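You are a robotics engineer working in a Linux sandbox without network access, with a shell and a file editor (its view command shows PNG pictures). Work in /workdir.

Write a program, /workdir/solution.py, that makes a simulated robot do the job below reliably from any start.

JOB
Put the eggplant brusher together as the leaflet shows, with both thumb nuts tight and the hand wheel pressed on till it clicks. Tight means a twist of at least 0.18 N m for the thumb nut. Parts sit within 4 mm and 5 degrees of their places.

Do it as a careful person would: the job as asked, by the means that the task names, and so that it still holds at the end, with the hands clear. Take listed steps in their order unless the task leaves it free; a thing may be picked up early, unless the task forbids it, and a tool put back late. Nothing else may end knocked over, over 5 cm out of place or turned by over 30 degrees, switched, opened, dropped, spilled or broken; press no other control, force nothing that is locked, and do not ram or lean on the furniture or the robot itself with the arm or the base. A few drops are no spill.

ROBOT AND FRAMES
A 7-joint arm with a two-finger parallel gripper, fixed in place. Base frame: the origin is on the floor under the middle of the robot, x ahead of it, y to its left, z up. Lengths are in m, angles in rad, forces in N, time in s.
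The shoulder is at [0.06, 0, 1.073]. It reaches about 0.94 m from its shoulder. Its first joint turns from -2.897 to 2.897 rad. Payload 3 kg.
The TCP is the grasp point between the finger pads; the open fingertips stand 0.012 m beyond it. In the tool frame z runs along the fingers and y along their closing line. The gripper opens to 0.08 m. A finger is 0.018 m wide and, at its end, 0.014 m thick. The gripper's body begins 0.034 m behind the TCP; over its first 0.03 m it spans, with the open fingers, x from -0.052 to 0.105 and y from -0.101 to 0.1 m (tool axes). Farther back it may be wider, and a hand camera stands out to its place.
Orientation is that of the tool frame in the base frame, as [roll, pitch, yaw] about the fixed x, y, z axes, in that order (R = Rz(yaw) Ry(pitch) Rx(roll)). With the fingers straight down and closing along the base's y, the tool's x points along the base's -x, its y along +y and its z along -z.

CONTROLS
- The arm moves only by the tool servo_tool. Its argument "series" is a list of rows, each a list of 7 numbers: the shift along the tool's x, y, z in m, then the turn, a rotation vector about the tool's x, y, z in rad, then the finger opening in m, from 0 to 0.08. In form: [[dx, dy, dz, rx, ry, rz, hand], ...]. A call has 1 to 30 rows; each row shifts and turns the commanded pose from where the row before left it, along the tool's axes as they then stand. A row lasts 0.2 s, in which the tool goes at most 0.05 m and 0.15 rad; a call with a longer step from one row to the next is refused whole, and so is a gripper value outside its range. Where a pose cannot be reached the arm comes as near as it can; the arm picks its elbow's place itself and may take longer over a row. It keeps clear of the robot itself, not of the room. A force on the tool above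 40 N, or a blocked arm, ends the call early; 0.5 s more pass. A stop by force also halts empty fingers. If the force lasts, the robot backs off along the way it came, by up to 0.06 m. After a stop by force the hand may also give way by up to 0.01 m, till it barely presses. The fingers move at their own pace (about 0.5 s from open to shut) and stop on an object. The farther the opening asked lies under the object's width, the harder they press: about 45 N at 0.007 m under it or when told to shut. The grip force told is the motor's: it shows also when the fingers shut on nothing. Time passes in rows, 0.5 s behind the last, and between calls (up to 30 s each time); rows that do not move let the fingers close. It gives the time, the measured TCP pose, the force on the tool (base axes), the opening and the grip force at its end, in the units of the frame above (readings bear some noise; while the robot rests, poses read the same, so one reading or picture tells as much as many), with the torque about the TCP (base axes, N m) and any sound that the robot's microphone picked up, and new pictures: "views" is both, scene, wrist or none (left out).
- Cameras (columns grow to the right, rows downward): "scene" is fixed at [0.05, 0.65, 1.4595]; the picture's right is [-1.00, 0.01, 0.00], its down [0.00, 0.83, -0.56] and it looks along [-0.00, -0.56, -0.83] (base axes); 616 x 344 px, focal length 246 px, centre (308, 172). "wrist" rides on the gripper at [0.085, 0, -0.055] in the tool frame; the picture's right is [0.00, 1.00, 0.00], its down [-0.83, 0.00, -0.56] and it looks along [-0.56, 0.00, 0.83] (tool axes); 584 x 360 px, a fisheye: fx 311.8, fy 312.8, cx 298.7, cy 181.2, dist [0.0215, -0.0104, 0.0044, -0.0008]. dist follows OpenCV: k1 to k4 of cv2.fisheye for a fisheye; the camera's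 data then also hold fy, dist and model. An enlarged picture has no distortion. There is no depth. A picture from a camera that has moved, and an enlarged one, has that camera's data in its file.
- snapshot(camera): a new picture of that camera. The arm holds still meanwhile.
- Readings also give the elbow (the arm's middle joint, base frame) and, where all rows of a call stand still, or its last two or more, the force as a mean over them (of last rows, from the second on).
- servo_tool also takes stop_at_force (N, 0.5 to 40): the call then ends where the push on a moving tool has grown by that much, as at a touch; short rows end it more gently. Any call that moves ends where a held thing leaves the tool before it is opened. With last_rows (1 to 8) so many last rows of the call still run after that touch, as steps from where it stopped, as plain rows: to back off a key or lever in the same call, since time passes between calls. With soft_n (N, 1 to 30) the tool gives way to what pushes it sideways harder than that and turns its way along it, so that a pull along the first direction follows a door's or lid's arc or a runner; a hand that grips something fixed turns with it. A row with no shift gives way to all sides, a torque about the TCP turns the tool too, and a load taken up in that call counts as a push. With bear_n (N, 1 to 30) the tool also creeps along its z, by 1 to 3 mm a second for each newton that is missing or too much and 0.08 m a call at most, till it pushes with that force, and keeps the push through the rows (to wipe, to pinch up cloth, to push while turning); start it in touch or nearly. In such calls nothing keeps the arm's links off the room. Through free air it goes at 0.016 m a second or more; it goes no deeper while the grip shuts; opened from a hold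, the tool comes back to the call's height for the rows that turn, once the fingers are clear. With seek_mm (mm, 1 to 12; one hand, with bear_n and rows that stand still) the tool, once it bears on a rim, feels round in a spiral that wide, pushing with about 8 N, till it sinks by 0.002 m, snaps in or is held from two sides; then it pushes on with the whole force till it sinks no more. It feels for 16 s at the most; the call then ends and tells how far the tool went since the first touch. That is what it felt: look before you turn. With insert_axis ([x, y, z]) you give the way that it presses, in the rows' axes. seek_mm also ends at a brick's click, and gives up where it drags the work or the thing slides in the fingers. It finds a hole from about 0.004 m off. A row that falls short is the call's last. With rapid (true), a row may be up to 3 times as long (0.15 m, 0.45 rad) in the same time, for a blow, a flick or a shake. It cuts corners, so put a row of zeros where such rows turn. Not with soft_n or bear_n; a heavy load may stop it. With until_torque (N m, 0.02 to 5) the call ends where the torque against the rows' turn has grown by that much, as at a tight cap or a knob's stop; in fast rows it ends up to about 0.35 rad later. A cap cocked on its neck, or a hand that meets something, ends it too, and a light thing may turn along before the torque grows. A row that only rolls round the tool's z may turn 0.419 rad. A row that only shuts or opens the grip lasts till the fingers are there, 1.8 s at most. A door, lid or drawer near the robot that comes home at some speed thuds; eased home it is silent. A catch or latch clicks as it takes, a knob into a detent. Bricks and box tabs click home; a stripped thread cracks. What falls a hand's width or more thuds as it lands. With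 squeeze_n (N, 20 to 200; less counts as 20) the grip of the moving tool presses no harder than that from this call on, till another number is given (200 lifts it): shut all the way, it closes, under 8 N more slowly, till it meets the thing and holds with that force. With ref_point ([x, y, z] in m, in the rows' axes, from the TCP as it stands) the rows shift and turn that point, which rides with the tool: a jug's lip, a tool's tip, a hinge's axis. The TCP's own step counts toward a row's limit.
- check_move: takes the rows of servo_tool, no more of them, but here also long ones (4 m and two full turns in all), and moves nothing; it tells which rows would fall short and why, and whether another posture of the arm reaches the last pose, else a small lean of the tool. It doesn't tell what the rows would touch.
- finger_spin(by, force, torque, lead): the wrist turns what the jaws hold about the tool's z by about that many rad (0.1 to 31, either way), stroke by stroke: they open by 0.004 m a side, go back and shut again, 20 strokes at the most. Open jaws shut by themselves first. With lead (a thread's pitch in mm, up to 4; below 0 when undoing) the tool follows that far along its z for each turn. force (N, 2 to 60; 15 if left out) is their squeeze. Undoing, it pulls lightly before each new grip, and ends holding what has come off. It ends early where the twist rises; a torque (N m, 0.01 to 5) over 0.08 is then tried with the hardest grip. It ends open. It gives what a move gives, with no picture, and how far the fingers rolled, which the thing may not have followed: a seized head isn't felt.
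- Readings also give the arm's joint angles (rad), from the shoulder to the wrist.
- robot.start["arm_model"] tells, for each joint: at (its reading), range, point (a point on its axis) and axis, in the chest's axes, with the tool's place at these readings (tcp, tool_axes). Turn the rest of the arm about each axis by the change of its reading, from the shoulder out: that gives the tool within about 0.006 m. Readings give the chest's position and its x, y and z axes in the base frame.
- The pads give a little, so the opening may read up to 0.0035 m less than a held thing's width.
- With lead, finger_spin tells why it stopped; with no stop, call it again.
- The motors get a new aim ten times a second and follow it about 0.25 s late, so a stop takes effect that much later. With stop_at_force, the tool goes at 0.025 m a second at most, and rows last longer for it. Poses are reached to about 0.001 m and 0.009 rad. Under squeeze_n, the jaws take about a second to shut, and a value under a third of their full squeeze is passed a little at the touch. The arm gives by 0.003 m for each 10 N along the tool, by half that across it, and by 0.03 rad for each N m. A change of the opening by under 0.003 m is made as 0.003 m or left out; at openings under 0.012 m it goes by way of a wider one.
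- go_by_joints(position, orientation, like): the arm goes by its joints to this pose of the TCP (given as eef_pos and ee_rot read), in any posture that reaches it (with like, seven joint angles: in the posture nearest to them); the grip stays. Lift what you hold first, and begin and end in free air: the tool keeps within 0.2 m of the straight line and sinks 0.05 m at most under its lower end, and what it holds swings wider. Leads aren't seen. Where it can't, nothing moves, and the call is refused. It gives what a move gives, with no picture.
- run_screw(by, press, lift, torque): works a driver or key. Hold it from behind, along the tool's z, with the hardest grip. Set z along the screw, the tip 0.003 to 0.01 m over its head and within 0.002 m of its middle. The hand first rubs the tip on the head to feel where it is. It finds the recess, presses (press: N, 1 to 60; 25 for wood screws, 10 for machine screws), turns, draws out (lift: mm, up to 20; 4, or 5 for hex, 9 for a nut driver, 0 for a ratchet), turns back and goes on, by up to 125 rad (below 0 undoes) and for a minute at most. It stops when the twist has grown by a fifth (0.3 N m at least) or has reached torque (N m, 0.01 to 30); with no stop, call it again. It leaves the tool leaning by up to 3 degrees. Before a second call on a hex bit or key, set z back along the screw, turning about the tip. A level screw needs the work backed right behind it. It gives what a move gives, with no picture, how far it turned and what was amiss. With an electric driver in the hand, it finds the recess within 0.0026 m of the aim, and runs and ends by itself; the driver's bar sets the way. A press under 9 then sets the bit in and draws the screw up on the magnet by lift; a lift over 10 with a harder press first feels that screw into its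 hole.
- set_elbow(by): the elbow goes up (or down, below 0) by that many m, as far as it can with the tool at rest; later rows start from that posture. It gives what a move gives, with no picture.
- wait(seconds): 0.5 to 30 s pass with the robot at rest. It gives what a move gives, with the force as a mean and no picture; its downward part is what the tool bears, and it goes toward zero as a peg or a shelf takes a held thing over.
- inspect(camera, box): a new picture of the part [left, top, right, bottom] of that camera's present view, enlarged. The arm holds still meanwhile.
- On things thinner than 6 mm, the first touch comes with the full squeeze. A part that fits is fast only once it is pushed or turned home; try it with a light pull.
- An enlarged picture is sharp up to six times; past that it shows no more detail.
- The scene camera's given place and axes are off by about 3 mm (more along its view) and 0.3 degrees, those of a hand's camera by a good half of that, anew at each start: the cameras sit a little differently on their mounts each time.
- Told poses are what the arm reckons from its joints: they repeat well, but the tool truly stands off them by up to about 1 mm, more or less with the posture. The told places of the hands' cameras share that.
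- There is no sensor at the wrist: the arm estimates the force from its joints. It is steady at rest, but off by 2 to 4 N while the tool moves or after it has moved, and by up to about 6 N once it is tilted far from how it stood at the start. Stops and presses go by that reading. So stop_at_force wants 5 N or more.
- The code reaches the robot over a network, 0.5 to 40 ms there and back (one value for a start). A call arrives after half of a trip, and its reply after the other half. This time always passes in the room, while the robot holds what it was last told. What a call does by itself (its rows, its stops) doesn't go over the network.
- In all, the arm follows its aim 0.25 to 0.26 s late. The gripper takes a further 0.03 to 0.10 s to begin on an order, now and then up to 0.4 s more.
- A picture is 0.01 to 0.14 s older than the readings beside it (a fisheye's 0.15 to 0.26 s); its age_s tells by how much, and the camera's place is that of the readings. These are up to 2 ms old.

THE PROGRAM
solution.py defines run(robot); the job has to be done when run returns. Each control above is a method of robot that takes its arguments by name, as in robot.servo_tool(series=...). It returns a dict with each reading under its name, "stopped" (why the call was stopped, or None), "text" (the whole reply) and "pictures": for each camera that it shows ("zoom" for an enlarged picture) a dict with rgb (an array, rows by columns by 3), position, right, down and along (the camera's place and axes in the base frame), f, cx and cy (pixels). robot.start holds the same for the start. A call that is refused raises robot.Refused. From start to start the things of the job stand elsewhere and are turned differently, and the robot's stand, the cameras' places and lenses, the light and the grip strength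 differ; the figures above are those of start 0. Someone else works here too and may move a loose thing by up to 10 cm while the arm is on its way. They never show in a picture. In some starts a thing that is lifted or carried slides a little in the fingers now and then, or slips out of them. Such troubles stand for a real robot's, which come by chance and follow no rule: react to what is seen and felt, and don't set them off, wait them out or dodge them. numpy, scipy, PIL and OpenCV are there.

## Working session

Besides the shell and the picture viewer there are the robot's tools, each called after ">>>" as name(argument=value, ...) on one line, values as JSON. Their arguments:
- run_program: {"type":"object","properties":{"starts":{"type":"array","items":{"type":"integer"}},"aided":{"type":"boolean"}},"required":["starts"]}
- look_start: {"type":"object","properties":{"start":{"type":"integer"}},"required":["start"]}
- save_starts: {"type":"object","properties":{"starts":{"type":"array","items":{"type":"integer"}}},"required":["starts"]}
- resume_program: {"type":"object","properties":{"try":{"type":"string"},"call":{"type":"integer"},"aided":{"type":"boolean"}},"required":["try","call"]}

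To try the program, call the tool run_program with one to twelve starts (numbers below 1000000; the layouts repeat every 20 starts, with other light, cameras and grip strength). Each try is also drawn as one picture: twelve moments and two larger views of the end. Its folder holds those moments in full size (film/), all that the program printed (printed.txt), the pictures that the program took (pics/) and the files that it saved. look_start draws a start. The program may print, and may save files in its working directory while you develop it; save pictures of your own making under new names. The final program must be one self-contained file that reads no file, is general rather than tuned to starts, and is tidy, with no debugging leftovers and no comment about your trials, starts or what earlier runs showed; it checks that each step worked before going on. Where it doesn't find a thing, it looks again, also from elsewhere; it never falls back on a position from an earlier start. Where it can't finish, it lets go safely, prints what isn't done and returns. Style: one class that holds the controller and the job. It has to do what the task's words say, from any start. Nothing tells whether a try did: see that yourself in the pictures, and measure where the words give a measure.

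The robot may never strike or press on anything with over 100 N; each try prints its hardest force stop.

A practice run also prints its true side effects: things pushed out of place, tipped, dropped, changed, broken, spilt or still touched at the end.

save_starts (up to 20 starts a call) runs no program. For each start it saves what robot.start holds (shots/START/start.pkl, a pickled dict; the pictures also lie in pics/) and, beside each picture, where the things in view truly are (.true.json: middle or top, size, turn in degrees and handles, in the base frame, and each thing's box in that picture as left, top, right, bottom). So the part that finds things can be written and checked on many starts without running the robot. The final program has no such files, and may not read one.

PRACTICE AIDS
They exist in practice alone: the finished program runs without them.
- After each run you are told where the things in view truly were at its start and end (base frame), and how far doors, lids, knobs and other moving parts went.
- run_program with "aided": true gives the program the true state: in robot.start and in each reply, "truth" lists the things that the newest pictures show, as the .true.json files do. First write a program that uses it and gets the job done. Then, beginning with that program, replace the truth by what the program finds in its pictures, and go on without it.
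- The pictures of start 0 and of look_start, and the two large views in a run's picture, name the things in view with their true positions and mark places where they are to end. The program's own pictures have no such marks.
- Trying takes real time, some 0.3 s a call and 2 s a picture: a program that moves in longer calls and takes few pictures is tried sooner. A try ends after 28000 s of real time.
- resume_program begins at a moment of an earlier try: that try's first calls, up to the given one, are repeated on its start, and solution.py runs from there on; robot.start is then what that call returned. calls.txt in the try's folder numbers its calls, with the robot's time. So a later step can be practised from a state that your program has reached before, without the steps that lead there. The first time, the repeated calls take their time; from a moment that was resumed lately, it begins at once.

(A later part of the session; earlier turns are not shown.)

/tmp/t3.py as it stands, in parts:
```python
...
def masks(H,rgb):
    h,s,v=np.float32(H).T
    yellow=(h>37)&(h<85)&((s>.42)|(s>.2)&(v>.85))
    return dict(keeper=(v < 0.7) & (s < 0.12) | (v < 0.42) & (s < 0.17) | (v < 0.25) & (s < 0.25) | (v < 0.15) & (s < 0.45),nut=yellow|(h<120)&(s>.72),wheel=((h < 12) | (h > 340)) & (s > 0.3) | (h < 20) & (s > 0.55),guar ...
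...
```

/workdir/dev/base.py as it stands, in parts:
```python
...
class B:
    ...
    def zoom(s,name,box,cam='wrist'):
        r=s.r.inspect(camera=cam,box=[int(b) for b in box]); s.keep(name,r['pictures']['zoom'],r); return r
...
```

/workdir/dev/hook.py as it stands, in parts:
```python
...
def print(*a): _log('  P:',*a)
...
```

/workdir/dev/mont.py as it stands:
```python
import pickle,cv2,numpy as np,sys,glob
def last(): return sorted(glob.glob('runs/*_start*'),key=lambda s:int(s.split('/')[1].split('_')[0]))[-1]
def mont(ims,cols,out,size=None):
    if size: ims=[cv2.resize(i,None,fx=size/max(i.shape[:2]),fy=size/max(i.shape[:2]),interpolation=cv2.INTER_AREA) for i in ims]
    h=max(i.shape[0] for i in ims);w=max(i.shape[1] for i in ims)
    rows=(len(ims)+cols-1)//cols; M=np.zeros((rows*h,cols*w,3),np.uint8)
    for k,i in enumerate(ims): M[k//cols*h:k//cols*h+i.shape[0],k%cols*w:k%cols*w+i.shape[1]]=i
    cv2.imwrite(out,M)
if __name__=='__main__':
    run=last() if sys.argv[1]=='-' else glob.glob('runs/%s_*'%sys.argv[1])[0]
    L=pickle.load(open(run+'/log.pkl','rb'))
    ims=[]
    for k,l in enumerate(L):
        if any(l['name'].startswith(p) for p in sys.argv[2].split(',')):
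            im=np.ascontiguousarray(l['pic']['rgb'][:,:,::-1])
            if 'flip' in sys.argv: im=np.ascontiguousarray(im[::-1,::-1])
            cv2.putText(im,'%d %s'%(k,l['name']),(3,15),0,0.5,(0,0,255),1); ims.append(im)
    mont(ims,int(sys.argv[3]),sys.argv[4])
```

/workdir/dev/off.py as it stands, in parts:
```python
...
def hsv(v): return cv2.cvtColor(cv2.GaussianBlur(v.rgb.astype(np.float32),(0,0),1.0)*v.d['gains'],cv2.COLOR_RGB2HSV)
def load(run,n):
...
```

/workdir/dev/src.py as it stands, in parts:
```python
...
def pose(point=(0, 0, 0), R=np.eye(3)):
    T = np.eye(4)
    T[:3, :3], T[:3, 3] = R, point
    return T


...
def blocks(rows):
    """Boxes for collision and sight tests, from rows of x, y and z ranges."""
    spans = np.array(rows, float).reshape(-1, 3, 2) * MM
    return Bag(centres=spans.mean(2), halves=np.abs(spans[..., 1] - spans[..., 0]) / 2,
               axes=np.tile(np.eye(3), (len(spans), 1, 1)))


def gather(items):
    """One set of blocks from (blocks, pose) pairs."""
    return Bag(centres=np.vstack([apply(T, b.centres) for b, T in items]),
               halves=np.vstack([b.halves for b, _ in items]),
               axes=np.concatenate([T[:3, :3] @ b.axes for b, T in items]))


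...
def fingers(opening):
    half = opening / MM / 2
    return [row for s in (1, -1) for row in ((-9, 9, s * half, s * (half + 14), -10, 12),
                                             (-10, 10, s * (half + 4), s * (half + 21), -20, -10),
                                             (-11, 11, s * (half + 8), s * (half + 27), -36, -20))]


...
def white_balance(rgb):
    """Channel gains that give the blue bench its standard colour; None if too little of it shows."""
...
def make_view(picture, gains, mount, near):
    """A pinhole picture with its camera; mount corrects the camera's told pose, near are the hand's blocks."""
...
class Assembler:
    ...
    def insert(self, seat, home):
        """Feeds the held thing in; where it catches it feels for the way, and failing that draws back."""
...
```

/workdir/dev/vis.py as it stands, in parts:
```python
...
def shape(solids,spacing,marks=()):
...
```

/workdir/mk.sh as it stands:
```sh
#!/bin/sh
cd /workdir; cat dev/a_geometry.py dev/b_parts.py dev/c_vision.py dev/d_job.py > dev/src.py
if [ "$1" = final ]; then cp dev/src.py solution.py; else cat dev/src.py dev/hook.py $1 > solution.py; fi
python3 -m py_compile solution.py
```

>>> run_program(starts=[420,421,422,423,424,425,426,427,428,429,430,431])

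```text
start 420: the program ran to its end; ended at 947 s after 424 calls; force stops 0; side effects: none; picture: runs/061_start420/film.png
truly, at the start (base frame, m): brusher frame middle [0.619, 0.464, 0.791], turned -39.0 degrees; dirt pan middle [0.76, 0.333, 0.751], turned -47.0 degrees; drive brush middle [0.412, 0.652, 0.769], turned -38.0 degrees; short brush middle [0.456, 0.597, 0.769], turned -38.0 degrees; bearing keeper middle [0.379, 0.475, 0.75], turned -150.0 degrees; bearing keeper middle [0.446, 0.394, 0.758], turned 15.0 degrees; splash guard middle [0.579, 0.31, 0.79], turned -48.0 degrees; thumb nut middle [0.477, 0.246, 0.748], turned 149.0 degrees; thumb nut middle [0.543, 0.3, 0.756], turned -164.0 degrees; hand wheel middle [0.625, 0.207, 0.775], turned -138.0 degrees; seed packet middle [0.255, 0.614, 0.749], turned -41.0 degrees
truly, at the end (base frame, m): brusher frame middle [0.619, 0.463, 0.791], turned -39.0 degrees; dirt pan middle [0.619, 0.464, 0.761], turned 142.0 degrees; drive brush middle [0.612, 0.432, 0.801], turned -128.0 degrees; short brush middle [0.638, 0.486, 0.801], turned 51.0 degrees; bearing keeper middle [0.551, 0.517, 0.817], turned -39.0 degrees; bearing keeper middle [0.687, 0.409, 0.817], turned 141.0 degrees; splash guard middle [0.657, 0.51, 0.812], turned 141.0 degrees; thumb nut middle [0.687, 0.409, 0.835], turned -50.0 degrees; thumb nut middle [0.551, 0.518, 0.835], turned -7.0 degrees; hand wheel middle [0.692, 0.369, 0.801], turned -128.0 degrees; brusher leaflet middle [0.796, 0.642, 0.873], turned -35.0 degrees; fittings board middle [0.541, 0.306, 0.752], turned -48.0 degrees; roller rest middle [0.429, 0.619, 0.747], turned -38.0 degrees
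truly, parts that move: brown mailer right inner wall turns from 90 (shut) to 0 (open) degrees: -0 at the start, -0 to -0 on the way, -0 at the end; brown mailer right wall top turns from 90 (shut) to 0 (open) degrees: -0 at the start, -0 to -0 on the way, -0 at the end; brown mailer right back ear turns from 90 (shut) to 0 (open) degrees: 0 at the start, 0 to 0 on the way, 0 at the end; brown mailer right outer wall turns from 90 (shut) to 0 (open) degrees: -0 at the start, -0 to -0 on the way, -0 at the end
the pan has been moved
The dirt pan is in place.
The drive brush is in place.
The short brush is in place.
The right keeper is in place.
The left keeper is in place.
The right thumb nut is in place.
The left thumb nut is in place.
The hand wheel is in place.
The splash guard is in place.
The brusher is assembled.

start 421: the program ran to its end; ended at 989 s after 451 calls; force stops 0; side effects: none; picture: runs/061_start421/film.png
truly, at the start (base frame, m): brusher frame middle [0.695, 0.426, 0.791], turned -53.0 degrees; dirt pan middle [0.835, 0.281, 0.751], turned 63.0 degrees; drive brush middle [0.504, 0.562, 0.769], turned -62.0 degrees; short brush middle [0.522, 0.495, 0.769], turned -62.0 degrees; bearing keeper middle [0.527, 0.335, 0.758], turned 144.0 degrees; bearing keeper middle [0.432, 0.401, 0.75], turned -135.0 degrees; splash guard middle [0.678, 0.234, 0.79], turned -42.0 degrees; thumb nut middle [0.529, 0.191, 0.748], turned 116.0 degrees; thumb nut middle [0.618, 0.225, 0.756], turned 143.0 degrees; hand wheel middle [0.736, 0.137, 0.775], turned -132.0 degrees; fittings board middle [0.641, 0.226, 0.752], turned -42.0 degrees
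truly, at the end (base frame, m): brusher frame middle [0.668, 0.415, 0.791], turned -39.0 degrees; dirt pan middle [0.669, 0.415, 0.761], turned -39.0 degrees; drive brush middle [0.661, 0.384, 0.801], turned -129.0 degrees; short brush middle [0.688, 0.437, 0.801], turned -129.0 degrees; bearing keeper middle [0.601, 0.47, 0.817], turned 141.0 degrees; bearing keeper middle [0.736, 0.361, 0.817], turned -39.0 degrees; splash guard middle [0.705, 0.462, 0.812], turned 141.0 degrees; thumb nut middle [0.736, 0.361, 0.835], turned -82.0 degrees; thumb nut middle [0.6, 0.47, 0.835], turned -59.0 degrees; hand wheel middle [0.741, 0.321, 0.801], turned -129.0 degrees; brusher leaflet middle [0.856, 0.583, 0.873], turned -50.0 degrees; roller rest middle [0.506, 0.525, 0.747], turned -62.0 degrees; fittings board middle [0.641, 0.226, 0.752], turned -42.0 degrees; seed packet middle [0.418, 0.636, 0.749], turned -48.0 degrees
truly, parts that move: brown mailer right inner wall turns from 90 (shut) to 0 (open) degrees: -0 at the start, -0 to -0 on the way, -0 at the end; brown mailer right wall top turns from 90 (shut) to 0 (open) degrees: -0 at the start, -0 to -0 on the way, -0 at the end; brown mailer right back ear turns from 90 (shut) to 0 (open) degrees: 0 at the start, 0 to 0 on the way, 0 at the end; brown mailer right outer wall turns from 90 (shut) to 0 (open) degrees: -0 at the start, -0 to -0 on the way, -0 at the end
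The dirt pan is in place.
The drive brush is in place.
The short brush is in place.
The right keeper is in place.
The left keeper is in place.
The right thumb nut is in place.
The left thumb nut is in place.
The hand wheel is in place.
The splash guard is in place.
The brusher is assembled.

start 422: the program ran to its end; ended at 1290 s after 493 calls; force stops 0; side effects: none; picture: runs/061_start422/film.png
truly, at the start (base frame, m): brusher frame middle [0.538, 0.329, 0.791], turned -42.0 degrees; dirt pan middle [0.682, 0.2, 0.751], turned 22.0 degrees; drive brush middle [0.335, 0.477, 0.769], turned -45.0 degrees; short brush middle [0.372, 0.418, 0.769], turned -45.0 degrees; bearing keeper middle [0.258, 0.328, 0.75], turned -133.0 degrees; bearing keeper middle [0.464, 0.247, 0.75], turned -130.0 degrees; splash guard middle [0.499, 0.16, 0.79], turned -45.0 degrees; thumb nut middle [0.355, 0.151, 0.748], turned 43.0 degrees; thumb nut middle [0.585, 0.006, 0.748], turned 81.0 degrees; hand wheel middle [0.551, 0.059, 0.775], turned -135.0 degrees; fittings board middle [0.462, 0.153, 0.752], turned -45.0 degrees
truly, at the end (base frame, m): brusher frame middle [0.536, 0.328, 0.791], turned -43.0 degrees; dirt pan middle [0.538, 0.328, 0.761], turned 137.0 degrees; drive brush middle [0.527, 0.297, 0.801], turned -133.0 degrees; short brush middle [0.556, 0.349, 0.801], turned 47.0 degrees; bearing keeper middle [0.6, 0.269, 0.817], turned 137.0 degrees; bearing keeper middle [0.473, 0.387, 0.817], turned 137.0 degrees; splash guard middle [0.577, 0.371, 0.812], turned 137.0 degrees; thumb nut middle [0.473, 0.387, 0.835], turned 80.0 degrees; thumb nut middle [0.6, 0.268, 0.835], turned -125.0 degrees; hand wheel middle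 [0.601, 0.227, 0.801], turned -133.0 degrees; brusher leaflet middle [0.654, 0.581, 0.873], turned -38.0 degrees; fittings board middle [0.461, 0.153, 0.752], turned -45.0 degrees; light switch rocker middle [0.969, 0.494, 1.243], turned to 7.0 degrees (shut -7.0, open 7.0); roller rest middle [0.348, 0.442, 0.747], turned -45.0 degrees; second light switch rocker middle [0.989, 0.474, 1.243], turned to 7.0 degrees (shut -7.0, open 7.0)
truly, parts that move: light switch rocker turns from -7 (shut) to 7 (open) degrees: 7 at the start, 7 to 7 on the way, 7 at the end; second light switch rocker turns from -7 (shut) to 7 (open) degrees: 7 at the start, 7 to 7 on the way, 7 at the end; brown mailer right inner wall turns from 90 (shut) to 0 (open) degrees: -0 at the start, -0 to -0 on the way, -0 at the end; brown mailer right wall top turns from 90 (shut) to 0 (open) degrees: -0 at the start, -0 to -0 on the way, -0 at the end; brown mailer right outer wall turns from 90 (shut) to 0 (open) degrees: -0 at the start, -0 to -0 on the way, -0 at the end
The dirt pan is in place.
The drive brush is in place.
The short brush is in place.
The right keeper is in place.
The left keeper is in place.
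The right thumb nut is in place.
the nut slipped out of the fingers
The left thumb nut is in place.
The hand wheel is in place.
the guard slipped out of the fingers
The splash guard is in place.
The brusher is assembled.

start 423: the program ran to its end; ended at 1268 s after 622 calls; force stops 0; side effects: none; picture: runs/061_start423/film.png
truly, at the start (base frame, m): brusher frame middle [0.619, 0.47, 0.791], turned -138.0 degrees; dirt pan middle [0.733, 0.365, 0.751], turned -132.0 degrees; drive brush middle [0.402, 0.678, 0.769], turned -33.0 degrees; short brush middle [0.45, 0.628, 0.769], turned -33.0 degrees; bearing keeper middle [0.392, 0.426, 0.758], turned -20.0 degrees; bearing keeper middle [0.331, 0.531, 0.75], turned 30.0 degrees; splash guard middle [0.533, 0.338, 0.79], turned -49.0 degrees; thumb nut middle [0.562, 0.568, 0.748], turned -136.0 degrees; thumb nut middle [0.51, 0.249, 0.756], turned -177.0 degrees; hand wheel middle [0.578, 0.234, 0.775], turned -139.0 degrees
truly, at the end (base frame, m): brusher frame middle [0.584, 0.489, 0.791], turned -159.0 degrees; dirt pan middle [0.586, 0.489, 0.761], turned 21.0 degrees; drive brush middle [0.561, 0.511, 0.801], turned 110.0 degrees; short brush middle [0.596, 0.463, 0.801], turned -69.0 degrees; bearing keeper middle [0.666, 0.52, 0.817], turned -159.0 degrees; bearing keeper middle [0.503, 0.459, 0.817], turned 22.0 degrees; splash guard middle [0.605, 0.433, 0.812], turned 21.0 degrees; thumb nut middle [0.666, 0.52, 0.835], turned 137.0 degrees; thumb nut middle [0.503, 0.459, 0.835], turned 74.0 degrees; hand wheel middle [0.465, 0.476, 0.801], turned 110.0 degrees; fittings board middle [0.495, 0.334, 0.752], turned -49.0 degrees; brusher leaflet middle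 [0.735, 0.685, 0.873], turned -49.0 degrees; roller rest middle [0.421, 0.647, 0.747], turned -33.0 degrees
truly, parts that move: brown mailer right inner wall turns from 90 (shut) to 0 (open) degrees: -0 at the start, -0 to -0 on the way, -0 at the end; brown mailer right wall top turns from 90 (shut) to 0 (open) degrees: -0 at the start, -0 to -0 on the way, -0 at the end; brown mailer right back ear turns from 90 (shut) to 0 (open) degrees: 0 at the start, 0 to 0 on the way, 0 at the end
The dirt pan is in place.
The drive brush is in place.
The short brush is in place.
The right keeper is in place.
The left keeper is in place.
a keeper has been knocked askew
The right keeper is in place.
The right thumb nut is in place.
The left thumb nut is in place.
The hand wheel is in place.
The splash guard is in place.
The brusher is assembled.

start 424: the program ran to its end; ended at 958 s after 439 calls; force stops 0; side effects: none; picture: runs/061_start424/film.png
truly, at the start (base frame, m): brusher frame middle [0.619, 0.496, 0.791], turned -54.0 degrees; dirt pan middle [0.742, 0.324, 0.751], turned -42.0 degrees; drive brush middle [0.444, 0.636, 0.769], turned -41.0 degrees; short brush middle [0.485, 0.58, 0.769], turned -41.0 degrees; bearing keeper middle [0.453, 0.354, 0.758], turned 122.0 degrees; bearing keeper middle [0.493, 0.275, 0.758], turned 18.0 degrees; splash guard middle [0.551, 0.286, 0.79], turned -46.0 degrees; thumb nut middle [0.335, 0.483, 0.748], turned -141.0 degrees; thumb nut middle [0.693, 0.242, 0.748], turned -36.0 degrees; hand wheel middle [0.601, 0.184, 0.775], turned -136.0 degrees; seed packet middle [0.255, 0.614, 0.749], turned -41.0 degrees
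truly, at the end (base frame, m): brusher frame middle [0.619, 0.496, 0.791], turned -54.0 degrees; dirt pan middle [0.619, 0.496, 0.761], turned -54.0 degrees; drive brush middle [0.604, 0.465, 0.801], turned -144.0 degrees; short brush middle [0.643, 0.513, 0.801], turned 36.0 degrees; bearing keeper middle [0.67, 0.425, 0.817], turned 126.0 degrees; bearing keeper middle [0.493, 0.275, 0.758], turned 18.0 degrees; splash guard middle [0.551, 0.286, 0.79], turned -46.0 degrees; thumb nut middle [0.335, 0.483, 0.748], turned -141.0 degrees; thumb nut middle [0.693, 0.242, 0.748], turned -36.0 degrees; hand wheel middle [0.601, 0.184, 0.775], turned -136.0 degrees; brown mailer right inner wall middle [0.211, 0.694, 0.741], turned to -0.0 degrees (shut 90.0, open 0.0); brown mailer right wall top middle [0.188, 0.717, 0.741], turned to -0.0 degrees (shut 90.0, open 0.0); brown mailer right outer wall middle [0.164, 0.741, 0.741], turned to -0.0 degrees (shut 90.0, open 0.0); seed packet middle [0.255, 0.614, 0.749], turned -41.0 degrees; brown mailer right back ear middle [0.21, 0.805, 0.741], turned to 0.0 degrees (shut 90.0, open 0.0); seed packet middle [0.347, 0.706, 0.749], turned -48.0 degrees
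truly, parts that move: light switch rocker turns from -7 (shut) to 7 (open) degrees: 7 at the start, 7 to 7 on the way, 7 at the end; second light switch rocker turns from -7 (shut) to 7 (open) degrees: 7 at the start, 7 to 7 on the way, 7 at the end; brown mailer right inner wall turns from 90 (shut) to 0 (open) degrees: -0 at the start, -0 to -0 on the way, -0 at the end; brown mailer right wall top turns from 90 (shut) to 0 (open) degrees: -0 at the start, -0 to -0 on the way, -0 at the end; brown mailer right back ear turns from 90 (shut) to 0 (open) degrees: 0 at the start, 0 to 0 on the way, 0 at the end; brown mailer right front ear turns from 90 (shut) to 0 (open) degrees: -0 at the start, -0 to -0 on the way, -0 at the end; brown mailer right outer wall turns from 90 (shut) to 0 (open) degrees: -0 at the start, -0 to -0 on the way, -0 at the end; brown mailer front wall turns from 90 (shut) to 0 (open) degrees: 0 at the start, 0 to 0 on the way, 0 at the end
the pan slipped out of the fingers
The dirt pan is in place.
The drive brush is in place.
the short brush does not go in
The short brush is in place.
The right keeper is in place.
the keeper is not where it was
the keeper is not where it was
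not found: keeper
the keeper is not where it was
the keeper is not where it was
the keeper is not where it was
the keeper is not where it was
not found: keeper
not found: keeper
not found: keeper
Not done: left keeper, right thumb nut, left thumb nut, hand wheel, splash guard

start 425: the program ran to its end; ended at 1008 s after 457 calls; force stops 0; side effects: none; picture: runs/061_start425/film.png
truly, at the start (base frame, m): brusher frame middle [0.639, 0.369, 0.791], turned -50.0 degrees; dirt pan middle [0.78, 0.231, 0.751], turned 148.0 degrees; drive brush middle [0.451, 0.511, 0.769], turned -38.0 degrees; short brush middle [0.495, 0.456, 0.769], turned -38.0 degrees; bearing keeper middle [0.385, 0.33, 0.75], turned -88.0 degrees; bearing keeper middle [0.533, 0.332, 0.749], turned -117.0 degrees; splash guard middle [0.605, 0.195, 0.79], turned -45.0 degrees; thumb nut middle [0.566, 0.085, 0.748], turned -140.0 degrees; thumb nut middle [0.703, 0.052, 0.748], turned 55.0 degrees; hand wheel middle [0.657, 0.094, 0.775], turned -135.0 degrees; fittings board middle [0.568, 0.189, 0.752], turned -45.0 degrees
truly, at the end (base frame, m): brusher frame middle [0.686, 0.348, 0.791], turned -44.0 degrees; dirt pan middle [0.686, 0.349, 0.761], turned -45.0 degrees; drive brush middle [0.676, 0.317, 0.801], turned -135.0 degrees; short brush middle [0.705, 0.37, 0.801], turned -134.0 degrees; bearing keeper middle [0.747, 0.288, 0.817], turned -45.0 degrees; bearing keeper middle [0.624, 0.409, 0.817], turned -45.0 degrees; splash guard middle [0.728, 0.39, 0.812], turned 136.0 degrees; thumb nut middle [0.748, 0.287, 0.835], turned -146.0 degrees; thumb nut middle [0.624, 0.409, 0.835], turned -145.0 degrees; hand wheel middle [0.748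, 0.246, 0.801], turned -135.0 degrees; brusher leaflet middle [0.763, 0.595, 0.873], turned -55.0 degrees; fittings board middle [0.568, 0.189, 0.752], turned -45.0 degrees; roller rest middle [0.468, 0.478, 0.747], turned -38.0 degrees; light switch rocker middle [1.076, 0.529, 1.243], turned to 7.0 degrees (shut -7.0, open 7.0); second light switch rocker middle [1.095, 0.51, 1.243], turned to 7.0 degrees (shut -7.0, open 7.0)
truly, parts that move: light switch rocker turns from -7 (shut) to 7 (open) degrees: 7 at the start, 7 to 7 on the way, 7 at the end; brown mailer right inner wall turns from 90 (shut) to 0 (open) degrees: -0 at the start, -0 to -0 on the way, -0 at the end; brown mailer right wall top turns from 90 (shut) to 0 (open) degrees: -0 at the start, -0 to -0 on the way, -0 at the end; brown mailer right outer wall turns from 90 (shut) to 0 (open) degrees: -0 at the start, -0 to -0 on the way, -0 at the end; brown mailer right front ear turns from 90 (shut) to 0 (open) degrees: -0 at the start, -0 to -0 on the way, -0 at the end; second light switch rocker turns from -7 (shut) to 7 (open) degrees: 7 at the start, 7 to 7 on the way, 7 at the end
The dirt pan is in place.
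The drive brush is in place.
The short brush is in place.
The right keeper is in place.
The left keeper is in place.
The right thumb nut is in place.
The left thumb nut is in place.
The hand wheel is in place.
The splash guard is in place.
The brusher is assembled.

start 426: the program ran to its end; ended at 928 s after 401 calls; force stops 0; side effects: none; picture: runs/061_start426/film.png
truly, at the start (base frame, m): brusher frame middle [0.434, -0.549, 0.791], turned -134.0 degrees; dirt pan middle [0.278, -0.684, 0.751], turned -49.0 degrees; drive brush middle [0.536, -0.355, 0.769], turned -136.0 degrees; short brush middle [0.476, -0.391, 0.769], turned -136.0 degrees; bearing keeper middle [0.228, -0.386, 0.758], turned 141.0 degrees; bearing keeper middle [0.536, -0.271, 0.75], turned -135.0 degrees; splash guard middle [0.205, -0.486, 0.79], turned -135.0 degrees; thumb nut middle [0.406, -0.252, 0.748], turned 129.0 degrees; thumb nut middle [0.22, -0.554, 0.748], turned 31.0 degrees; hand wheel middle [0.104, -0.538, 0.775], turned 135.0 degrees; seed packet middle [0.544, -0.185, 0.749], turned -131.0 degrees; roller rest middle [0.501, -0.367, 0.747], turned -136.0 degrees; brown mailer right inner wall middle [0.623, -0.141, 0.741], turned to -0.0 degrees (shut 90.0, open 0.0); brown mailer right wall top middle [0.646, -0.117, 0.741], turned to -0.0 degrees (shut 90.0, open 0.0); brown mailer right front ear middle [0.624, -0.029, 0.741], turned to -0.0 degrees (shut 90.0, open 0.0); seed packet middle [0.636, -0.277, 0.749], turned -138.0 degrees
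truly, at the end (base frame, m): brusher frame middle [0.435, -0.549, 0.791], turned -134.0 degrees; dirt pan middle [0.435, -0.548, 0.761], turned -134.0 degrees; drive brush middle [0.404, -0.539, 0.801], turned 136.0 degrees; short brush middle [0.455, -0.57, 0.801], turned -44.0 degrees; bearing keeper middle [0.496, -0.487, 0.817], turned -134.0 degrees; bearing keeper middle [0.374, -0.611, 0.817], turned -134.0 degrees; splash guard middle [0.477, -0.591, 0.812], turned 46.0 degrees; thumb nut middle [0.374, -0.611, 0.835], turned -157.0 degrees; thumb nut middle [0.495, -0.486, 0.835], turned 26.0 degrees; hand wheel middle [0.333, -0.611, 0.801], turned 135.0 degrees; brusher leaflet middle [0.572, -0.696, 0.873], turned -132.0 degrees; roller rest middle [0.499, -0.368, 0.747], turned -136.0 degrees; fittings board middle [0.199, -0.449, 0.752], turned -135.0 degrees; seed packet middle [0.636, -0.277, 0.749], turned -138.0 degrees
truly, parts that move: brown mailer right inner wall turns from 90 (shut) to 0 (open) degrees: -0 at the start, -0 to -0 on the way, -0 at the end; brown mailer right wall top turns from 90 (shut) to 0 (open) degrees: -0 at the start, -0 to -0 on the way, -0 at the end; brown mailer right front ear turns from 90 (shut) to 0 (open) degrees: -0 at the start, -0 to -0 on the way, -0 at the end; brown mailer right outer wall turns from 90 (shut) to 0 (open) degrees: -0 at the start, -0 to -0 on the way, -0 at the end
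The dirt pan is in place.
The drive brush is in place.
The short brush is in place.
The right keeper is in place.
The left keeper is in place.
The right thumb nut is in place.
The left thumb nut is in place.
The hand wheel is in place.
The splash guard is in place.
The brusher is assembled.

start 427: the program ran to its end; ended at 942 s after 422 calls; force stops 0; side effects: none; picture: runs/061_start427/film.png
truly, at the start (base frame, m): brusher frame middle [0.706, -0.111, 0.791], turned -85.0 degrees; dirt pan middle [0.736, -0.292, 0.751], turned -164.0 degrees; drive brush middle [0.711, 0.125, 0.769], turned -107.0 degrees; short brush middle [0.677, 0.064, 0.769], turned -107.0 degrees; bearing keeper middle [0.514, 0.077, 0.75], turned 13.0 degrees; bearing keeper middle [0.579, -0.079, 0.758], turned 1.0 degrees; splash guard middle [0.589, -0.213, 0.79], turned -89.0 degrees; thumb nut middle [0.458, -0.139, 0.748], turned 20.0 degrees; thumb nut middle [0.475, -0.256, 0.748], turned 67.0 degrees; hand wheel middle [0.556, -0.322, 0.775], turned -179.0 degrees; fittings board middle [0.557, -0.192, 0.752], turned -89.0 degrees
truly, at the end (base frame, m): brusher frame middle [0.705, -0.111, 0.791], turned -86.0 degrees; dirt pan middle [0.706, -0.111, 0.761], turned -86.0 degrees; drive brush middle [0.678, -0.127, 0.801], turned -176.0 degrees; short brush middle [0.735, -0.109, 0.801], turned -176.0 degrees; bearing keeper middle [0.713, -0.198, 0.817], turned 94.0 degrees; bearing keeper middle [0.699, -0.024, 0.817], turned 94.0 degrees; splash guard middle [0.765, -0.107, 0.812], turned 94.0 degrees; thumb nut middle [0.699, -0.024, 0.835], turned 140.0 degrees; thumb nut middle [0.712, -0.198, 0.835], turned -180.0 degrees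; hand wheel middle [0.685, -0.229, 0.801], turned -176.0 degrees; brusher leaflet middle [0.941, -0.027, 0.873], turned -90.0 degrees; roller rest middle [0.686, 0.097, 0.747], turned -107.0 degrees; fittings board middle [0.558, -0.192, 0.752], turned -89.0 degrees
truly, parts that move: light switch rocker turns from -7 (shut) to 7 (open) degrees: 7 at the start, 7 to 7 on the way, 7 at the end; second light switch rocker turns from -7 (shut) to 7 (open) degrees: 7 at the start, 7 to 7 on the way, 7 at the end; brown mailer right inner wall turns from 90 (shut) to 0 (open) degrees: -0 at the start, -0 to -0 on the way, -0 at the end; brown mailer right wall top turns from 90 (shut) to 0 (open) degrees: -0 at the start, -0 to -0 on the way, -0 at the end
The dirt pan is in place.
The drive brush is in place.
The short brush is in place.
The right keeper is in place.
The left keeper is in place.
The right thumb nut is in place.
The left thumb nut is in place.
The hand wheel is in place.
The splash guard is in place.
The brusher is assembled.

start 428: the program ran to its end; ended at 1015 s after 451 calls; force stops 1, the hardest at 40 N; side effects: none; picture: runs/061_start428/film.png
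truly, at the start (base frame, m): brusher frame middle [0.605, 0.487, 0.791], turned -51.0 degrees; dirt pan middle [0.754, 0.364, 0.751], turned 56.0 degrees; drive brush middle [0.431, 0.673, 0.769], turned -43.0 degrees; short brush middle [0.471, 0.616, 0.769], turned -43.0 degrees; bearing keeper middle [0.517, 0.239, 0.754], turned 80.0 degrees; bearing keeper middle [0.346, 0.546, 0.75], turned 22.0 degrees; splash guard middle [0.576, 0.284, 0.79], turned -47.0 degrees; thumb nut middle [0.592, 0.341, 0.748], turned 29.0 degrees; thumb nut middle [0.354, 0.37, 0.748], turned -127.0 degrees; hand wheel middle [0.624, 0.181, 0.775], turned -137.0 degrees; seed packet middle [0.255, 0.614, 0.749], turned -41.0 degrees
truly, at the end (base frame, m): brusher frame middle [0.609, 0.5, 0.791], turned -55.0 degrees; dirt pan middle [0.608, 0.5, 0.761], turned -55.0 degrees; drive brush middle [0.593, 0.472, 0.801], turned -145.0 degrees; short brush middle [0.633, 0.516, 0.801], turned 35.0 degrees; bearing keeper middle [0.559, 0.571, 0.817], turned 125.0 degrees; bearing keeper middle [0.659, 0.429, 0.817], turned 125.0 degrees; splash guard middle [0.658, 0.535, 0.812], turned 125.0 degrees; thumb nut middle [0.559, 0.572, 0.835], turned -108.0 degrees; thumb nut middle [0.659, 0.429, 0.835], turned 29.0 degrees; hand wheel middle [0.651, 0.388, 0.801], turned -145.0 degrees; brusher leaflet middle [0.792, 0.615, 0.873], turned -41.0 degrees; fittings board middle [0.538, 0.279, 0.752], turned -47.0 degrees; roller rest middle [0.447, 0.637, 0.747], turned -42.0 degrees
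truly, parts that move: brown mailer right inner wall turns from 90 (shut) to 0 (open) degrees: -0 at the start, -0 to -0 on the way, -0 at the end; brown mailer right wall top turns from 90 (shut) to 0 (open) degrees: -0 at the start, -0 to -0 on the way, -0 at the end; brown mailer right back ear turns from 90 (shut) to 0 (open) degrees: 0 at the start, 0 to 0 on the way, 0 at the end; brown mailer right outer wall turns from 90 (shut) to 0 (open) degrees: -0 at the start, -0 to -0 on the way, -0 at the end
The dirt pan is in place.
The drive brush is in place.
The short brush is in place.
The right keeper is in place.
The left keeper is in place.
The right thumb nut is in place.
The left thumb nut is in place.
The hand wheel is in place.
The splash guard is in place.
The brusher is assembled.

start 429: the program ran to its end; ended at 963 s after 446 calls; force stops 0; side effects: none; picture: runs/061_start429/film.png
truly, at the start (base frame, m): brusher frame middle [0.591, 0.4, 0.791], turned 126.0 degrees; dirt pan middle [0.737, 0.248, 0.751], turned 47.0 degrees; drive brush middle [0.421, 0.548, 0.769], turned -41.0 degrees; short brush middle [0.462, 0.492, 0.769], turned -41.0 degrees; bearing keeper middle [0.447, 0.292, 0.758], turned 46.0 degrees; bearing keeper middle [0.483, 0.329, 0.758], turned 46.0 degrees; splash guard middle [0.585, 0.241, 0.79], turned -44.0 degrees; thumb nut middle [0.321, 0.381, 0.748], turned 144.0 degrees; thumb nut middle [0.591, 0.181, 0.756], turned 172.0 degrees; hand wheel middle [0.638, 0.141, 0.775], turned -134.0 degrees; fittings board middle [0.547, 0.234, 0.752], turned -44.0 degrees
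truly, at the end (base frame, m): brusher frame middle [0.591, 0.4, 0.791], turned 126.0 degrees; dirt pan middle [0.592, 0.4, 0.761], turned 127.0 degrees; drive brush middle [0.606, 0.429, 0.801], turned 36.0 degrees; short brush middle [0.568, 0.383, 0.801], turned -144.0 degrees; bearing keeper middle [0.539, 0.471, 0.817], turned 126.0 degrees; bearing keeper middle [0.643, 0.331, 0.817], turned 127.0 degrees; splash guard middle [0.544, 0.364, 0.812], turned -54.0 degrees; thumb nut middle [0.539, 0.47, 0.835], turned -93.0 degrees; thumb nut middle [0.643, 0.33, 0.835], turned 138.0 degrees; hand wheel middle [0.546, 0.511, 0.801], turned 36.0 degrees; fittings board middle [0.547, 0.234, 0.752], turned -44.0 degrees; roller rest middle [0.436, 0.514, 0.747], turned -41.0 degrees; brusher leaflet middle [0.729, 0.644, 0.873], turned -41.0 degrees; seed packet middle [0.347, 0.636, 0.749], turned -48.0 degrees; seed packet middle [0.255, 0.544, 0.749], turned -41.0 degrees
truly, parts that move: brown mailer right inner wall turns from 90 (shut) to 0 (open) degrees: -0 at the start, -0 to -0 on the way, -0 at the end; brown mailer right wall top turns from 90 (shut) to 0 (open) degrees: -0 at the start, -0 to -0 on the way, -0 at the end; brown mailer right outer wall turns from 90 (shut) to 0 (open) degrees: -0 at the start, -0 to -0 on the way, -0 at the end
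The dirt pan is in place.
The drive brush is in place.
The short brush is in place.
the keeper has been moved
The right keeper is in place.
The left keeper is in place.
The right thumb nut is in place.
The left thumb nut is in place.
The hand wheel is in place.
The splash guard is in place.
The brusher is assembled.

start 430: the program ran to its end; ended at 1153 s after 541 calls; force stops 0; side effects: none; picture: runs/061_start430/film.png
truly, at the start (base frame, m): brusher frame middle [0.625, -0.172, 0.791], turned -169.0 degrees; dirt pan middle [0.58, -0.363, 0.751], turned 175.0 degrees; drive brush middle [0.592, 0.044, 0.769], turned -94.0 degrees; short brush middle [0.572, -0.023, 0.769], turned -94.0 degrees; bearing keeper middle [0.39, -0.3, 0.754], turned -166.0 degrees; bearing keeper middle [0.429, -0.126, 0.754], turned 43.0 degrees; splash guard middle [0.47, -0.299, 0.79], turned -89.0 degrees; thumb nut middle [0.407, -0.04, 0.748], turned -31.0 degrees; thumb nut middle [0.744, -0.433, 0.748], turned 155.0 degrees; hand wheel middle [0.438, -0.408, 0.775], turned -179.0 degrees; fittings board middle [0.439, -0.278, 0.752], turned -89.0 degrees
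truly, at the end (base frame, m): brusher frame middle [0.625, -0.171, 0.791], turned -169.0 degrees; dirt pan middle [0.625, -0.171, 0.761], turned -169.0 degrees; drive brush middle [0.605, -0.146, 0.801], turned 101.0 degrees; short brush middle [0.63, -0.2, 0.801], turned 101.0 degrees; bearing keeper middle [0.71, -0.155, 0.817], turned -169.0 degrees; bearing keeper middle [0.539, -0.188, 0.817], turned -169.0 degrees; splash guard middle [0.637, -0.231, 0.812], turned 11.0 degrees; thumb nut middle [0.539, -0.188, 0.835], turned -8.0 degrees; thumb nut middle [0.71, -0.155, 0.835], turned 93.0 degrees; hand wheel middle [0.505, -0.165, 0.801], turned -79.0 degrees; brusher leaflet middle [0.88, -0.163, 0.873], turned -100.0 degrees; fittings board middle [0.442, -0.278, 0.752], turned -90.0 degrees; roller rest middle [0.574, 0.011, 0.747], turned -94.0 degrees
truly, parts that move: light switch rocker turns from -7 (shut) to 7 (open) degrees: 7 at the start, 7 to 7 on the way, 7 at the end; second light switch rocker turns from -7 (shut) to 7 (open) degrees: 7 at the start, 7 to 7 on the way, 7 at the end; brown mailer right inner wall turns from 90 (shut) to 0 (open) degrees: -0 at the start, -0 to -0 on the way, -0 at the end; brown mailer right wall top turns from 90 (shut) to 0 (open) degrees: -0 at the start, -0 to -0 on the way, -0 at the end; brown mailer right back ear turns from 90 (shut) to 0 (open) degrees: 0 at the start, 0 to 0 on the way, 0 at the end; brown mailer right outer wall turns from 90 (shut) to 0 (open) degrees: -0 at the start, -0 to -0 on the way, -0 at the end; brown mailer right lid wing turns from 90 (shut) to 0 (open) degrees: 0 at the start, 0 to 0 on the way, 0 at the end
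The dirt pan is in place.
The drive brush is in place.
The short brush is in place.
The right keeper is in place.
The left keeper is in place.
The right thumb nut is in place.
the fingers missed the nut
the nut is not where it was
The left thumb nut is in place.
The hand wheel is in place.
The splash guard is in place.
The brusher is assembled.

start 431: the program ran to its end; ended at 1039 s after 466 calls; force stops 0; side effects: none; picture: runs/061_start431/film.png
truly, at the start (base frame, m): brusher frame middle [0.637, 0.353, 0.791], turned -55.0 degrees; dirt pan middle [0.804, 0.259, 0.751], turned -145.0 degrees; drive brush middle [0.468, 0.564, 0.769], turned -41.0 degrees; short brush middle [0.509, 0.507, 0.769], turned -41.0 degrees; bearing keeper middle [0.384, 0.424, 0.75], turned 54.0 degrees; bearing keeper middle [0.498, 0.311, 0.758], turned 55.0 degrees; splash guard middle [0.605, 0.195, 0.79], turned -45.0 degrees; thumb nut middle [0.701, 0.2, 0.748], turned -67.0 degrees; thumb nut middle [0.568, 0.109, 0.749], turned -108.0 degrees; hand wheel middle [0.657, 0.094, 0.775], turned -135.0 degrees; fittings board middle [0.568, 0.189, 0.752], turned -45.0 degrees; roller rest middle [0.483, 0.53, 0.747], turned -41.0 degrees
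truly, at the end (base frame, m): brusher frame middle [0.639, 0.378, 0.791], turned -56.0 degrees; dirt pan middle [0.638, 0.378, 0.761], turned 124.0 degrees; drive brush middle [0.623, 0.35, 0.801], turned -145.0 degrees; short brush middle [0.663, 0.395, 0.801], turned 34.0 degrees; bearing keeper middle [0.688, 0.307, 0.817], turned 124.0 degrees; bearing keeper middle [0.59, 0.449, 0.817], turned -55.0 degrees; splash guard middle [0.688, 0.413, 0.812], turned 124.0 degrees; thumb nut middle [0.589, 0.45, 0.835], turned 78.0 degrees; thumb nut middle [0.688, 0.306, 0.835], turned 43.0 degrees; hand wheel middle [0.68, 0.266, 0.801], turned -145.0 degrees; brusher leaflet middle [0.803, 0.58, 0.873], turned -52.0 degrees; roller rest middle [0.483, 0.53, 0.747], turned -41.0 degrees; fittings board middle [0.568, 0.189, 0.752], turned -45.0 degrees
truly, parts that move: brown mailer right inner wall turns from 90 (shut) to 0 (open) degrees: -0 at the start, -0 to -0 on the way, -0 at the end; brown mailer right wall top turns from 90 (shut) to 0 (open) degrees: -0 at the start, -0 to -0 on the way, -0 at the end; brown mailer right back ear turns from 90 (shut) to 0 (open) degrees: 0 at the start, 0 to 0 on the way, 0 at the end; brown mailer right outer wall turns from 90 (shut) to 0 (open) degrees: -0 at the start, -0 to -0 on the way, -0 at the end; brown mailer right front ear turns from 90 (shut) to 0 (open) degrees: -0 at the start, -0 to -0 on the way, -0 at the end
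The dirt pan is in place.
The drive brush is in place.
The short brush is in place.
The right keeper is in place.
The left keeper is in place.
The right thumb nut is in place.
The left thumb nut is in place.
The hand wheel is in place.
The splash guard is in place.
The brusher is assembled.
```

```bash
cd /workdir && ls runs/061_start424 runs/061_start424/pics | head -20; ls runs/061_start424/pics | wc -l; grep -n inspect runs/061_start424/calls.txt | awk '{print $1}' | cut -d: -f1 | tr '\n' ' '; cat $(ls runs/061_start424/pics/*zoom*.json | tail -1)
```

```text
runs/061_start424:
calls.txt
film
film.png
pics
printed.txt
solution.py

runs/061_start424/pics:
000_scene.json
000_scene.png
000_wrist.json
000_wrist.png
003_zoom.json
003_zoom.png
007_zoom.json
007_zoom.png
011_zoom.json
011_zoom.png
015_zoom.json
240
3 6 9 12 15 26 29 32 36 39 44 49 56 59 62 66 69 74 79 83 85 89 98 101 105 108 113 118 122 124 128 137 140 144 147 152 157 161 163 167 175 178 180 184 193 196 200 203 208 213 217 219 223 232 235 239 242 246 249 252 256 259 263 266 269 272 275 278 281 284 287 291 294 297 301 304 308 311 314 318 321 325 328 331 335 338 342 345 348 352 355 359 362 365 368 371 374 377 380 383 387 390 393 396 399 402 405 408 411 415 418 421 424 427 430 433 436 439 {"position": [0.1618, 0.6649, 1.1548], "right": [-0.6332, 0.774, -0.0015], "down": [0.6018, 0.4936, 0.6278], "along": [0.4867, 0.3967, -0.7783], "f": 524.1, "cx": 289.9, "cy": 354.9, "age_s": 0.206}
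```

```bash
cd /workdir && export OMP_NUM_THREADS=1 && cat > dev/pics.py <<'E'
import json,glob,sys,cv2,numpy as np; sys.path.insert(0,'/workdir/dev')
from mont import mont
def pics(run):
    d=glob.glob('/workdir/runs/%s*'%run)[0]; ns=[int(l.split()[0]) for l in open(d+'/calls.txt') if 'inspect' in l]
    out={}
    for n,f in zip(ns,sorted(glob.glob(d+'/pics/*zoom.png'))):
        p=json.load(open(f[:-3]+'json')); p['rgb']=np.ascontiguousarray(cv2.imread(f)[:,:,::-1]); out[n]=p
    return out
if __name__=='__main__':
    P=pics(sys.argv[1]); ims=[]
    for n in map(int,sys.argv[2].split(',')):
        im=np.ascontiguousarray(P[n]['rgb'][:,:,::-1]); cv2.putText(im,str(n),(3,25),0,1,(0,0,255),2); ims.append(im)
    mont(ims,int(sys.argv[3]),'/workdir/v/a.png',int(sys.argv[4]))
E
python3 dev/pics.py 061_start424 26,29,239,242,246,249,252,256,259,263,291,294,297,301,304 5 360
```

```text
(no output)
```

View /workdir/v/a.png

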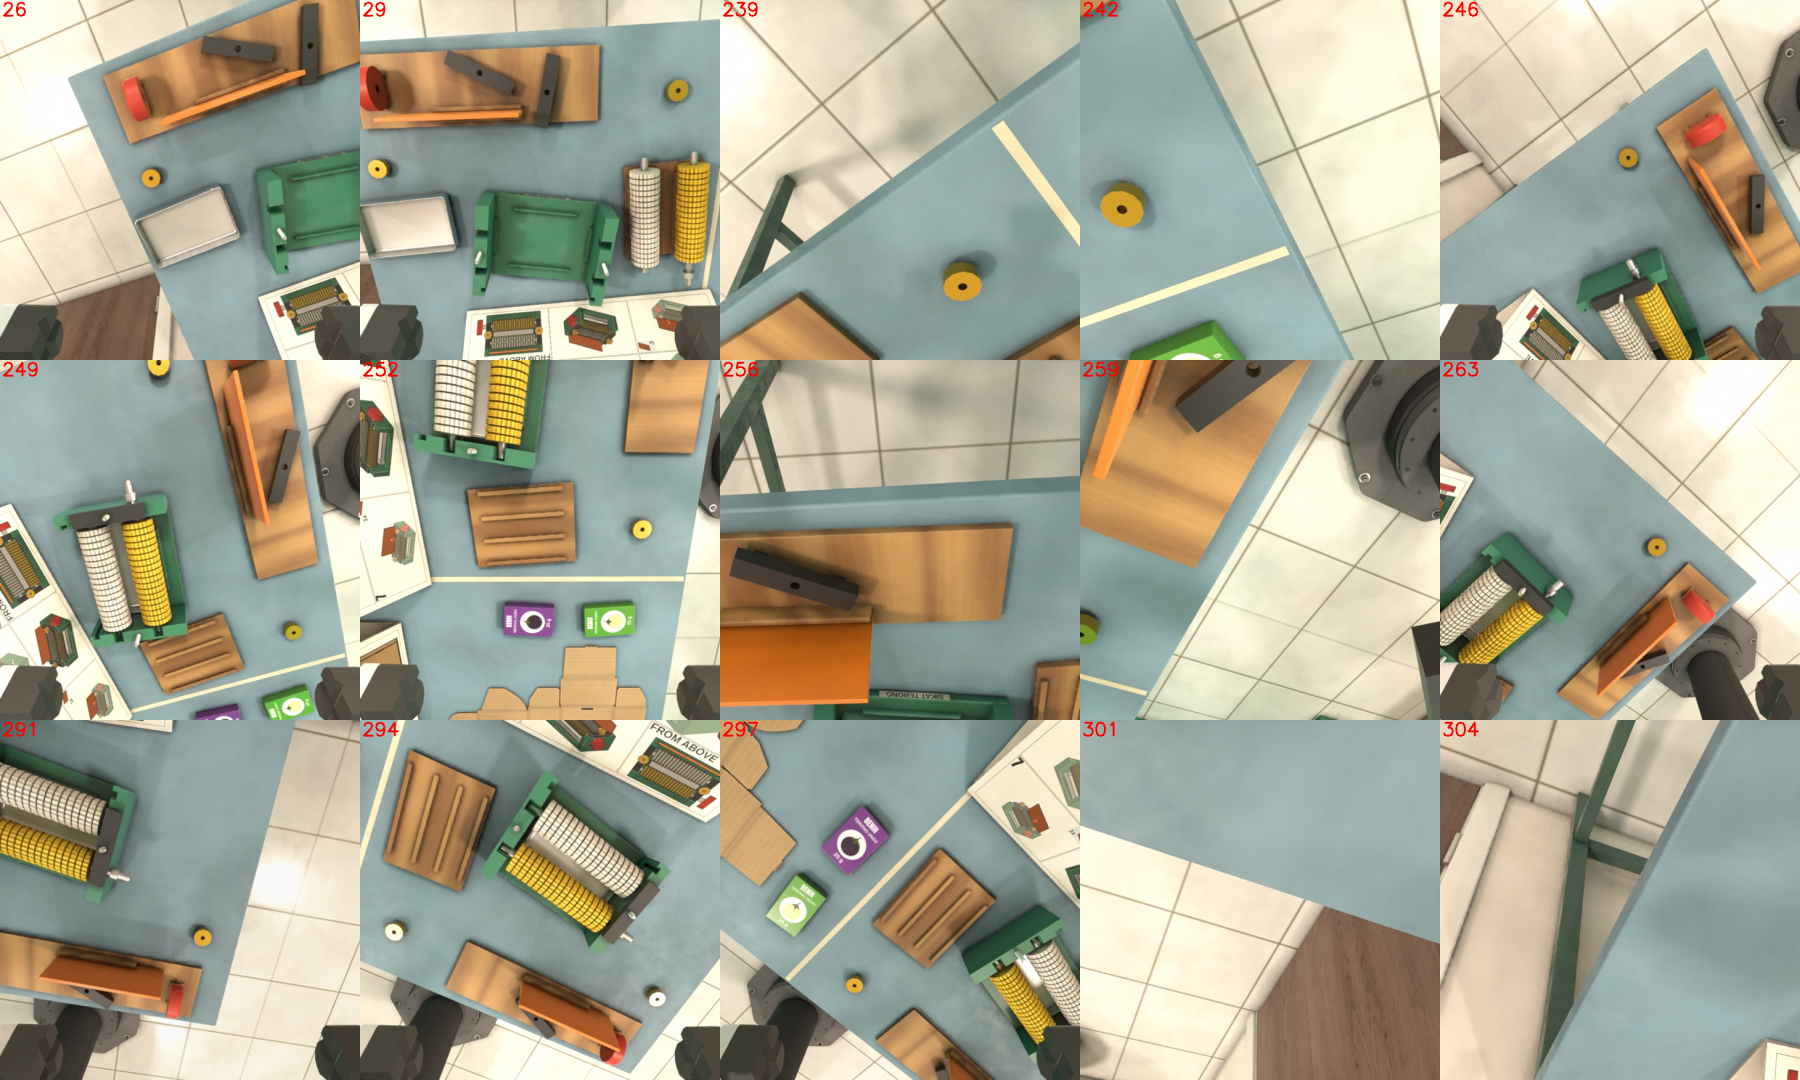

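```bash
cd /workdir && export OMP_NUM_THREADS=1 && cat > /tmp/t.py <<'E'
exec(open('/workdir/dev/off.py').read())
from pics import pics
P=pics('061_start424')
for n in (3,6,9,12,15,26,29,249): print(n,white_balance(P[n]['rgb'])*255)
g=white_balance(P[6]['rgb']); near=gather([(blocks(fingers(.08)),pose((5,5,5)))])
ims=[]
for n,pts in ((26,[(215,47),(260,52),(310,20)]),(29,[(100,62),(140,85),(190,70)]),(246,[(317,190),(317,222)]),(249,[(288,85),(278,125)]),(256,[(40,210),(110,238)]),(259,[(130,40)]),(200,[]),(203,[])):
    v=make_view(P[n],g,np.eye(4),near); v.d=dict(gains=g); H=hsv(v); s=v.shape[0]/360
    print(n,[tuple(round(float(c),2) for c in H[int(y*s),int(x*s)]) for x,y in pts])
    im=np.ascontiguousarray(v.rgb[:,:,::-1]).copy(); im[v.masks['dark']]=(255,0,255); im[v.masks['maybe']&~v.masks['dark']]=(0,255,255); ims.append(im)
mont(ims,4,'/workdir/v/a.png',400)
E
python3 /tmp/t.py
```

```text
3 [0.7711693  0.80896556 0.95176053]
6 [0.6209415  0.66647726 0.7812139 ]
9 [0.6461148 0.6982143 0.8240853]
12 [0.6979927  0.7471338  0.88333327]
15 [0.7470703  0.782      0.92568487]
26 [0.68794966 0.74240506 0.86634606]
29 [0.68794966 0.7285714  0.8553797 ]
249 [0.6375    0.6819768 0.7997041]
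26 [(252.12, 0.04, 0.22), (222.5, 0.04, 0.21), (205.77, 0.07, 0.21)]
29 [(266.6, 0.05, 0.25), (269.63, 0.04, 0.21), (213.87, 0.05, 0.21)]
246 [(220.57, 0.06, 0.23), (199.75, 0.06, 0.19)]
249 [(241.55, 0.05, 0.26), (243.12, 0.04, 0.23)]
256 [(355.34, 0.08, 0.18), (8.12, 0.14, 0.16)]
259 [(200.79, 0.06, 0.2)]
200 []
203 []
```

View /workdir/v/a.png

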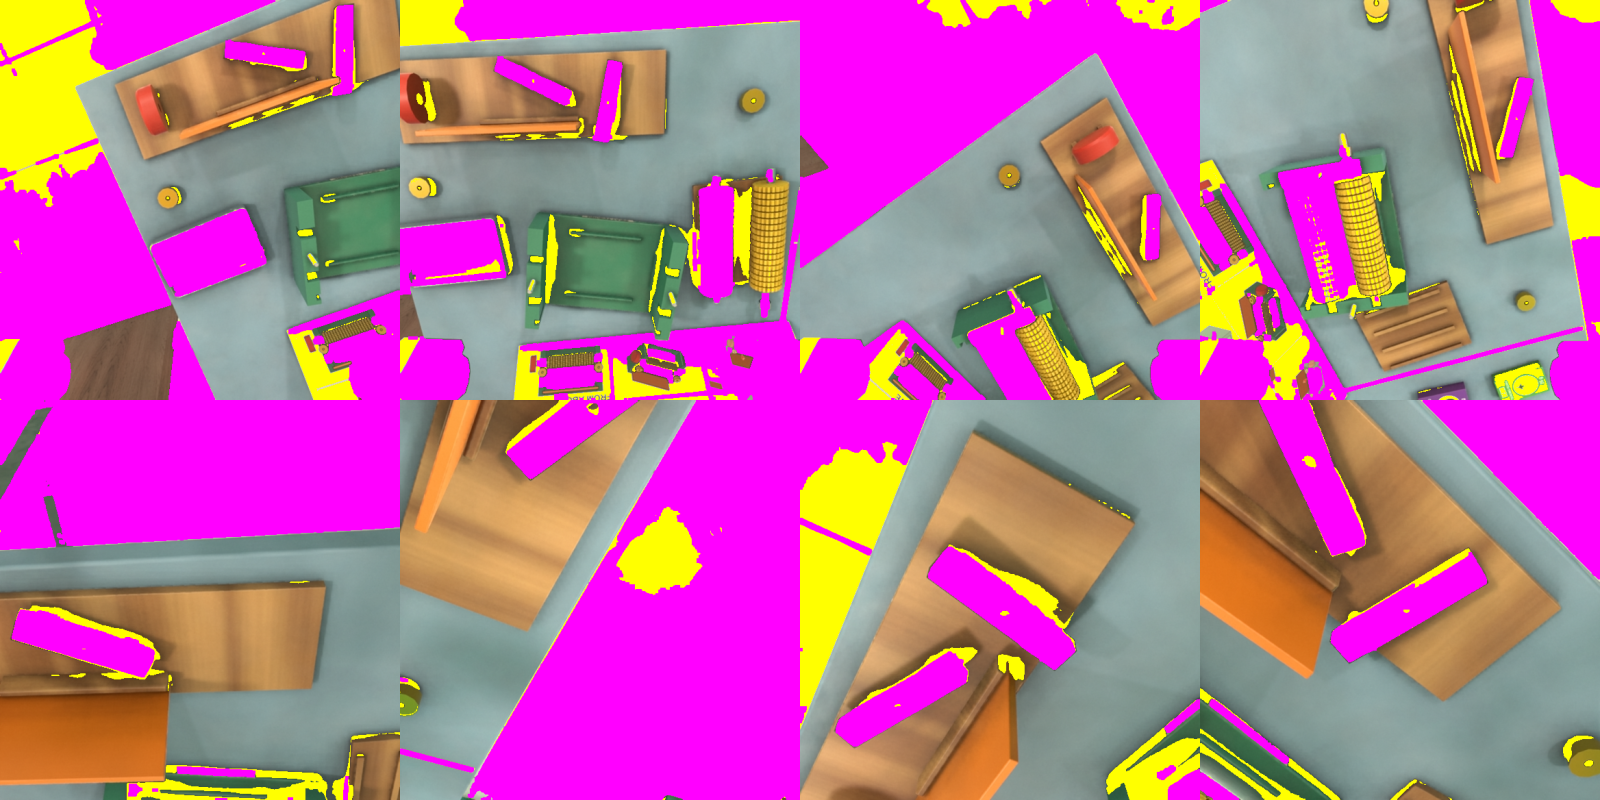

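```bash
cd /workdir && cat > dev/x_setup.py <<'E'

class _Done(BaseException): pass
def _stop(s): raise _Done()
_oldfp=_stop
_run=run
def run(robot):
    try: _run(robot)
    except _Done: pass
E
./mk.sh dev/x_setup.py; ls runs/*/views.pkl | wc -l; ls runs/*/views.pkl | cut -c6-8 | uniq -c | tr '\n' ' '; df -h /workdir | tail -1
```

```text
156
      1 021       1 022       1 023       1 024       6 025       1 026       1 027       1 028       4 029       1 030       6 031       6 032       1 033       1 034      10 035      12 036       1 037       1 038      12 039       1 040       1 041      12 042       1 043       1 044       1 045       1 046      12 047       1 048       1 049       1 050      12 051       1 052       1 053      12 054       1 055      12 056      12 057       2 058       1 059       1 060 /dev/vda        252G   27G   55G  34% /
```

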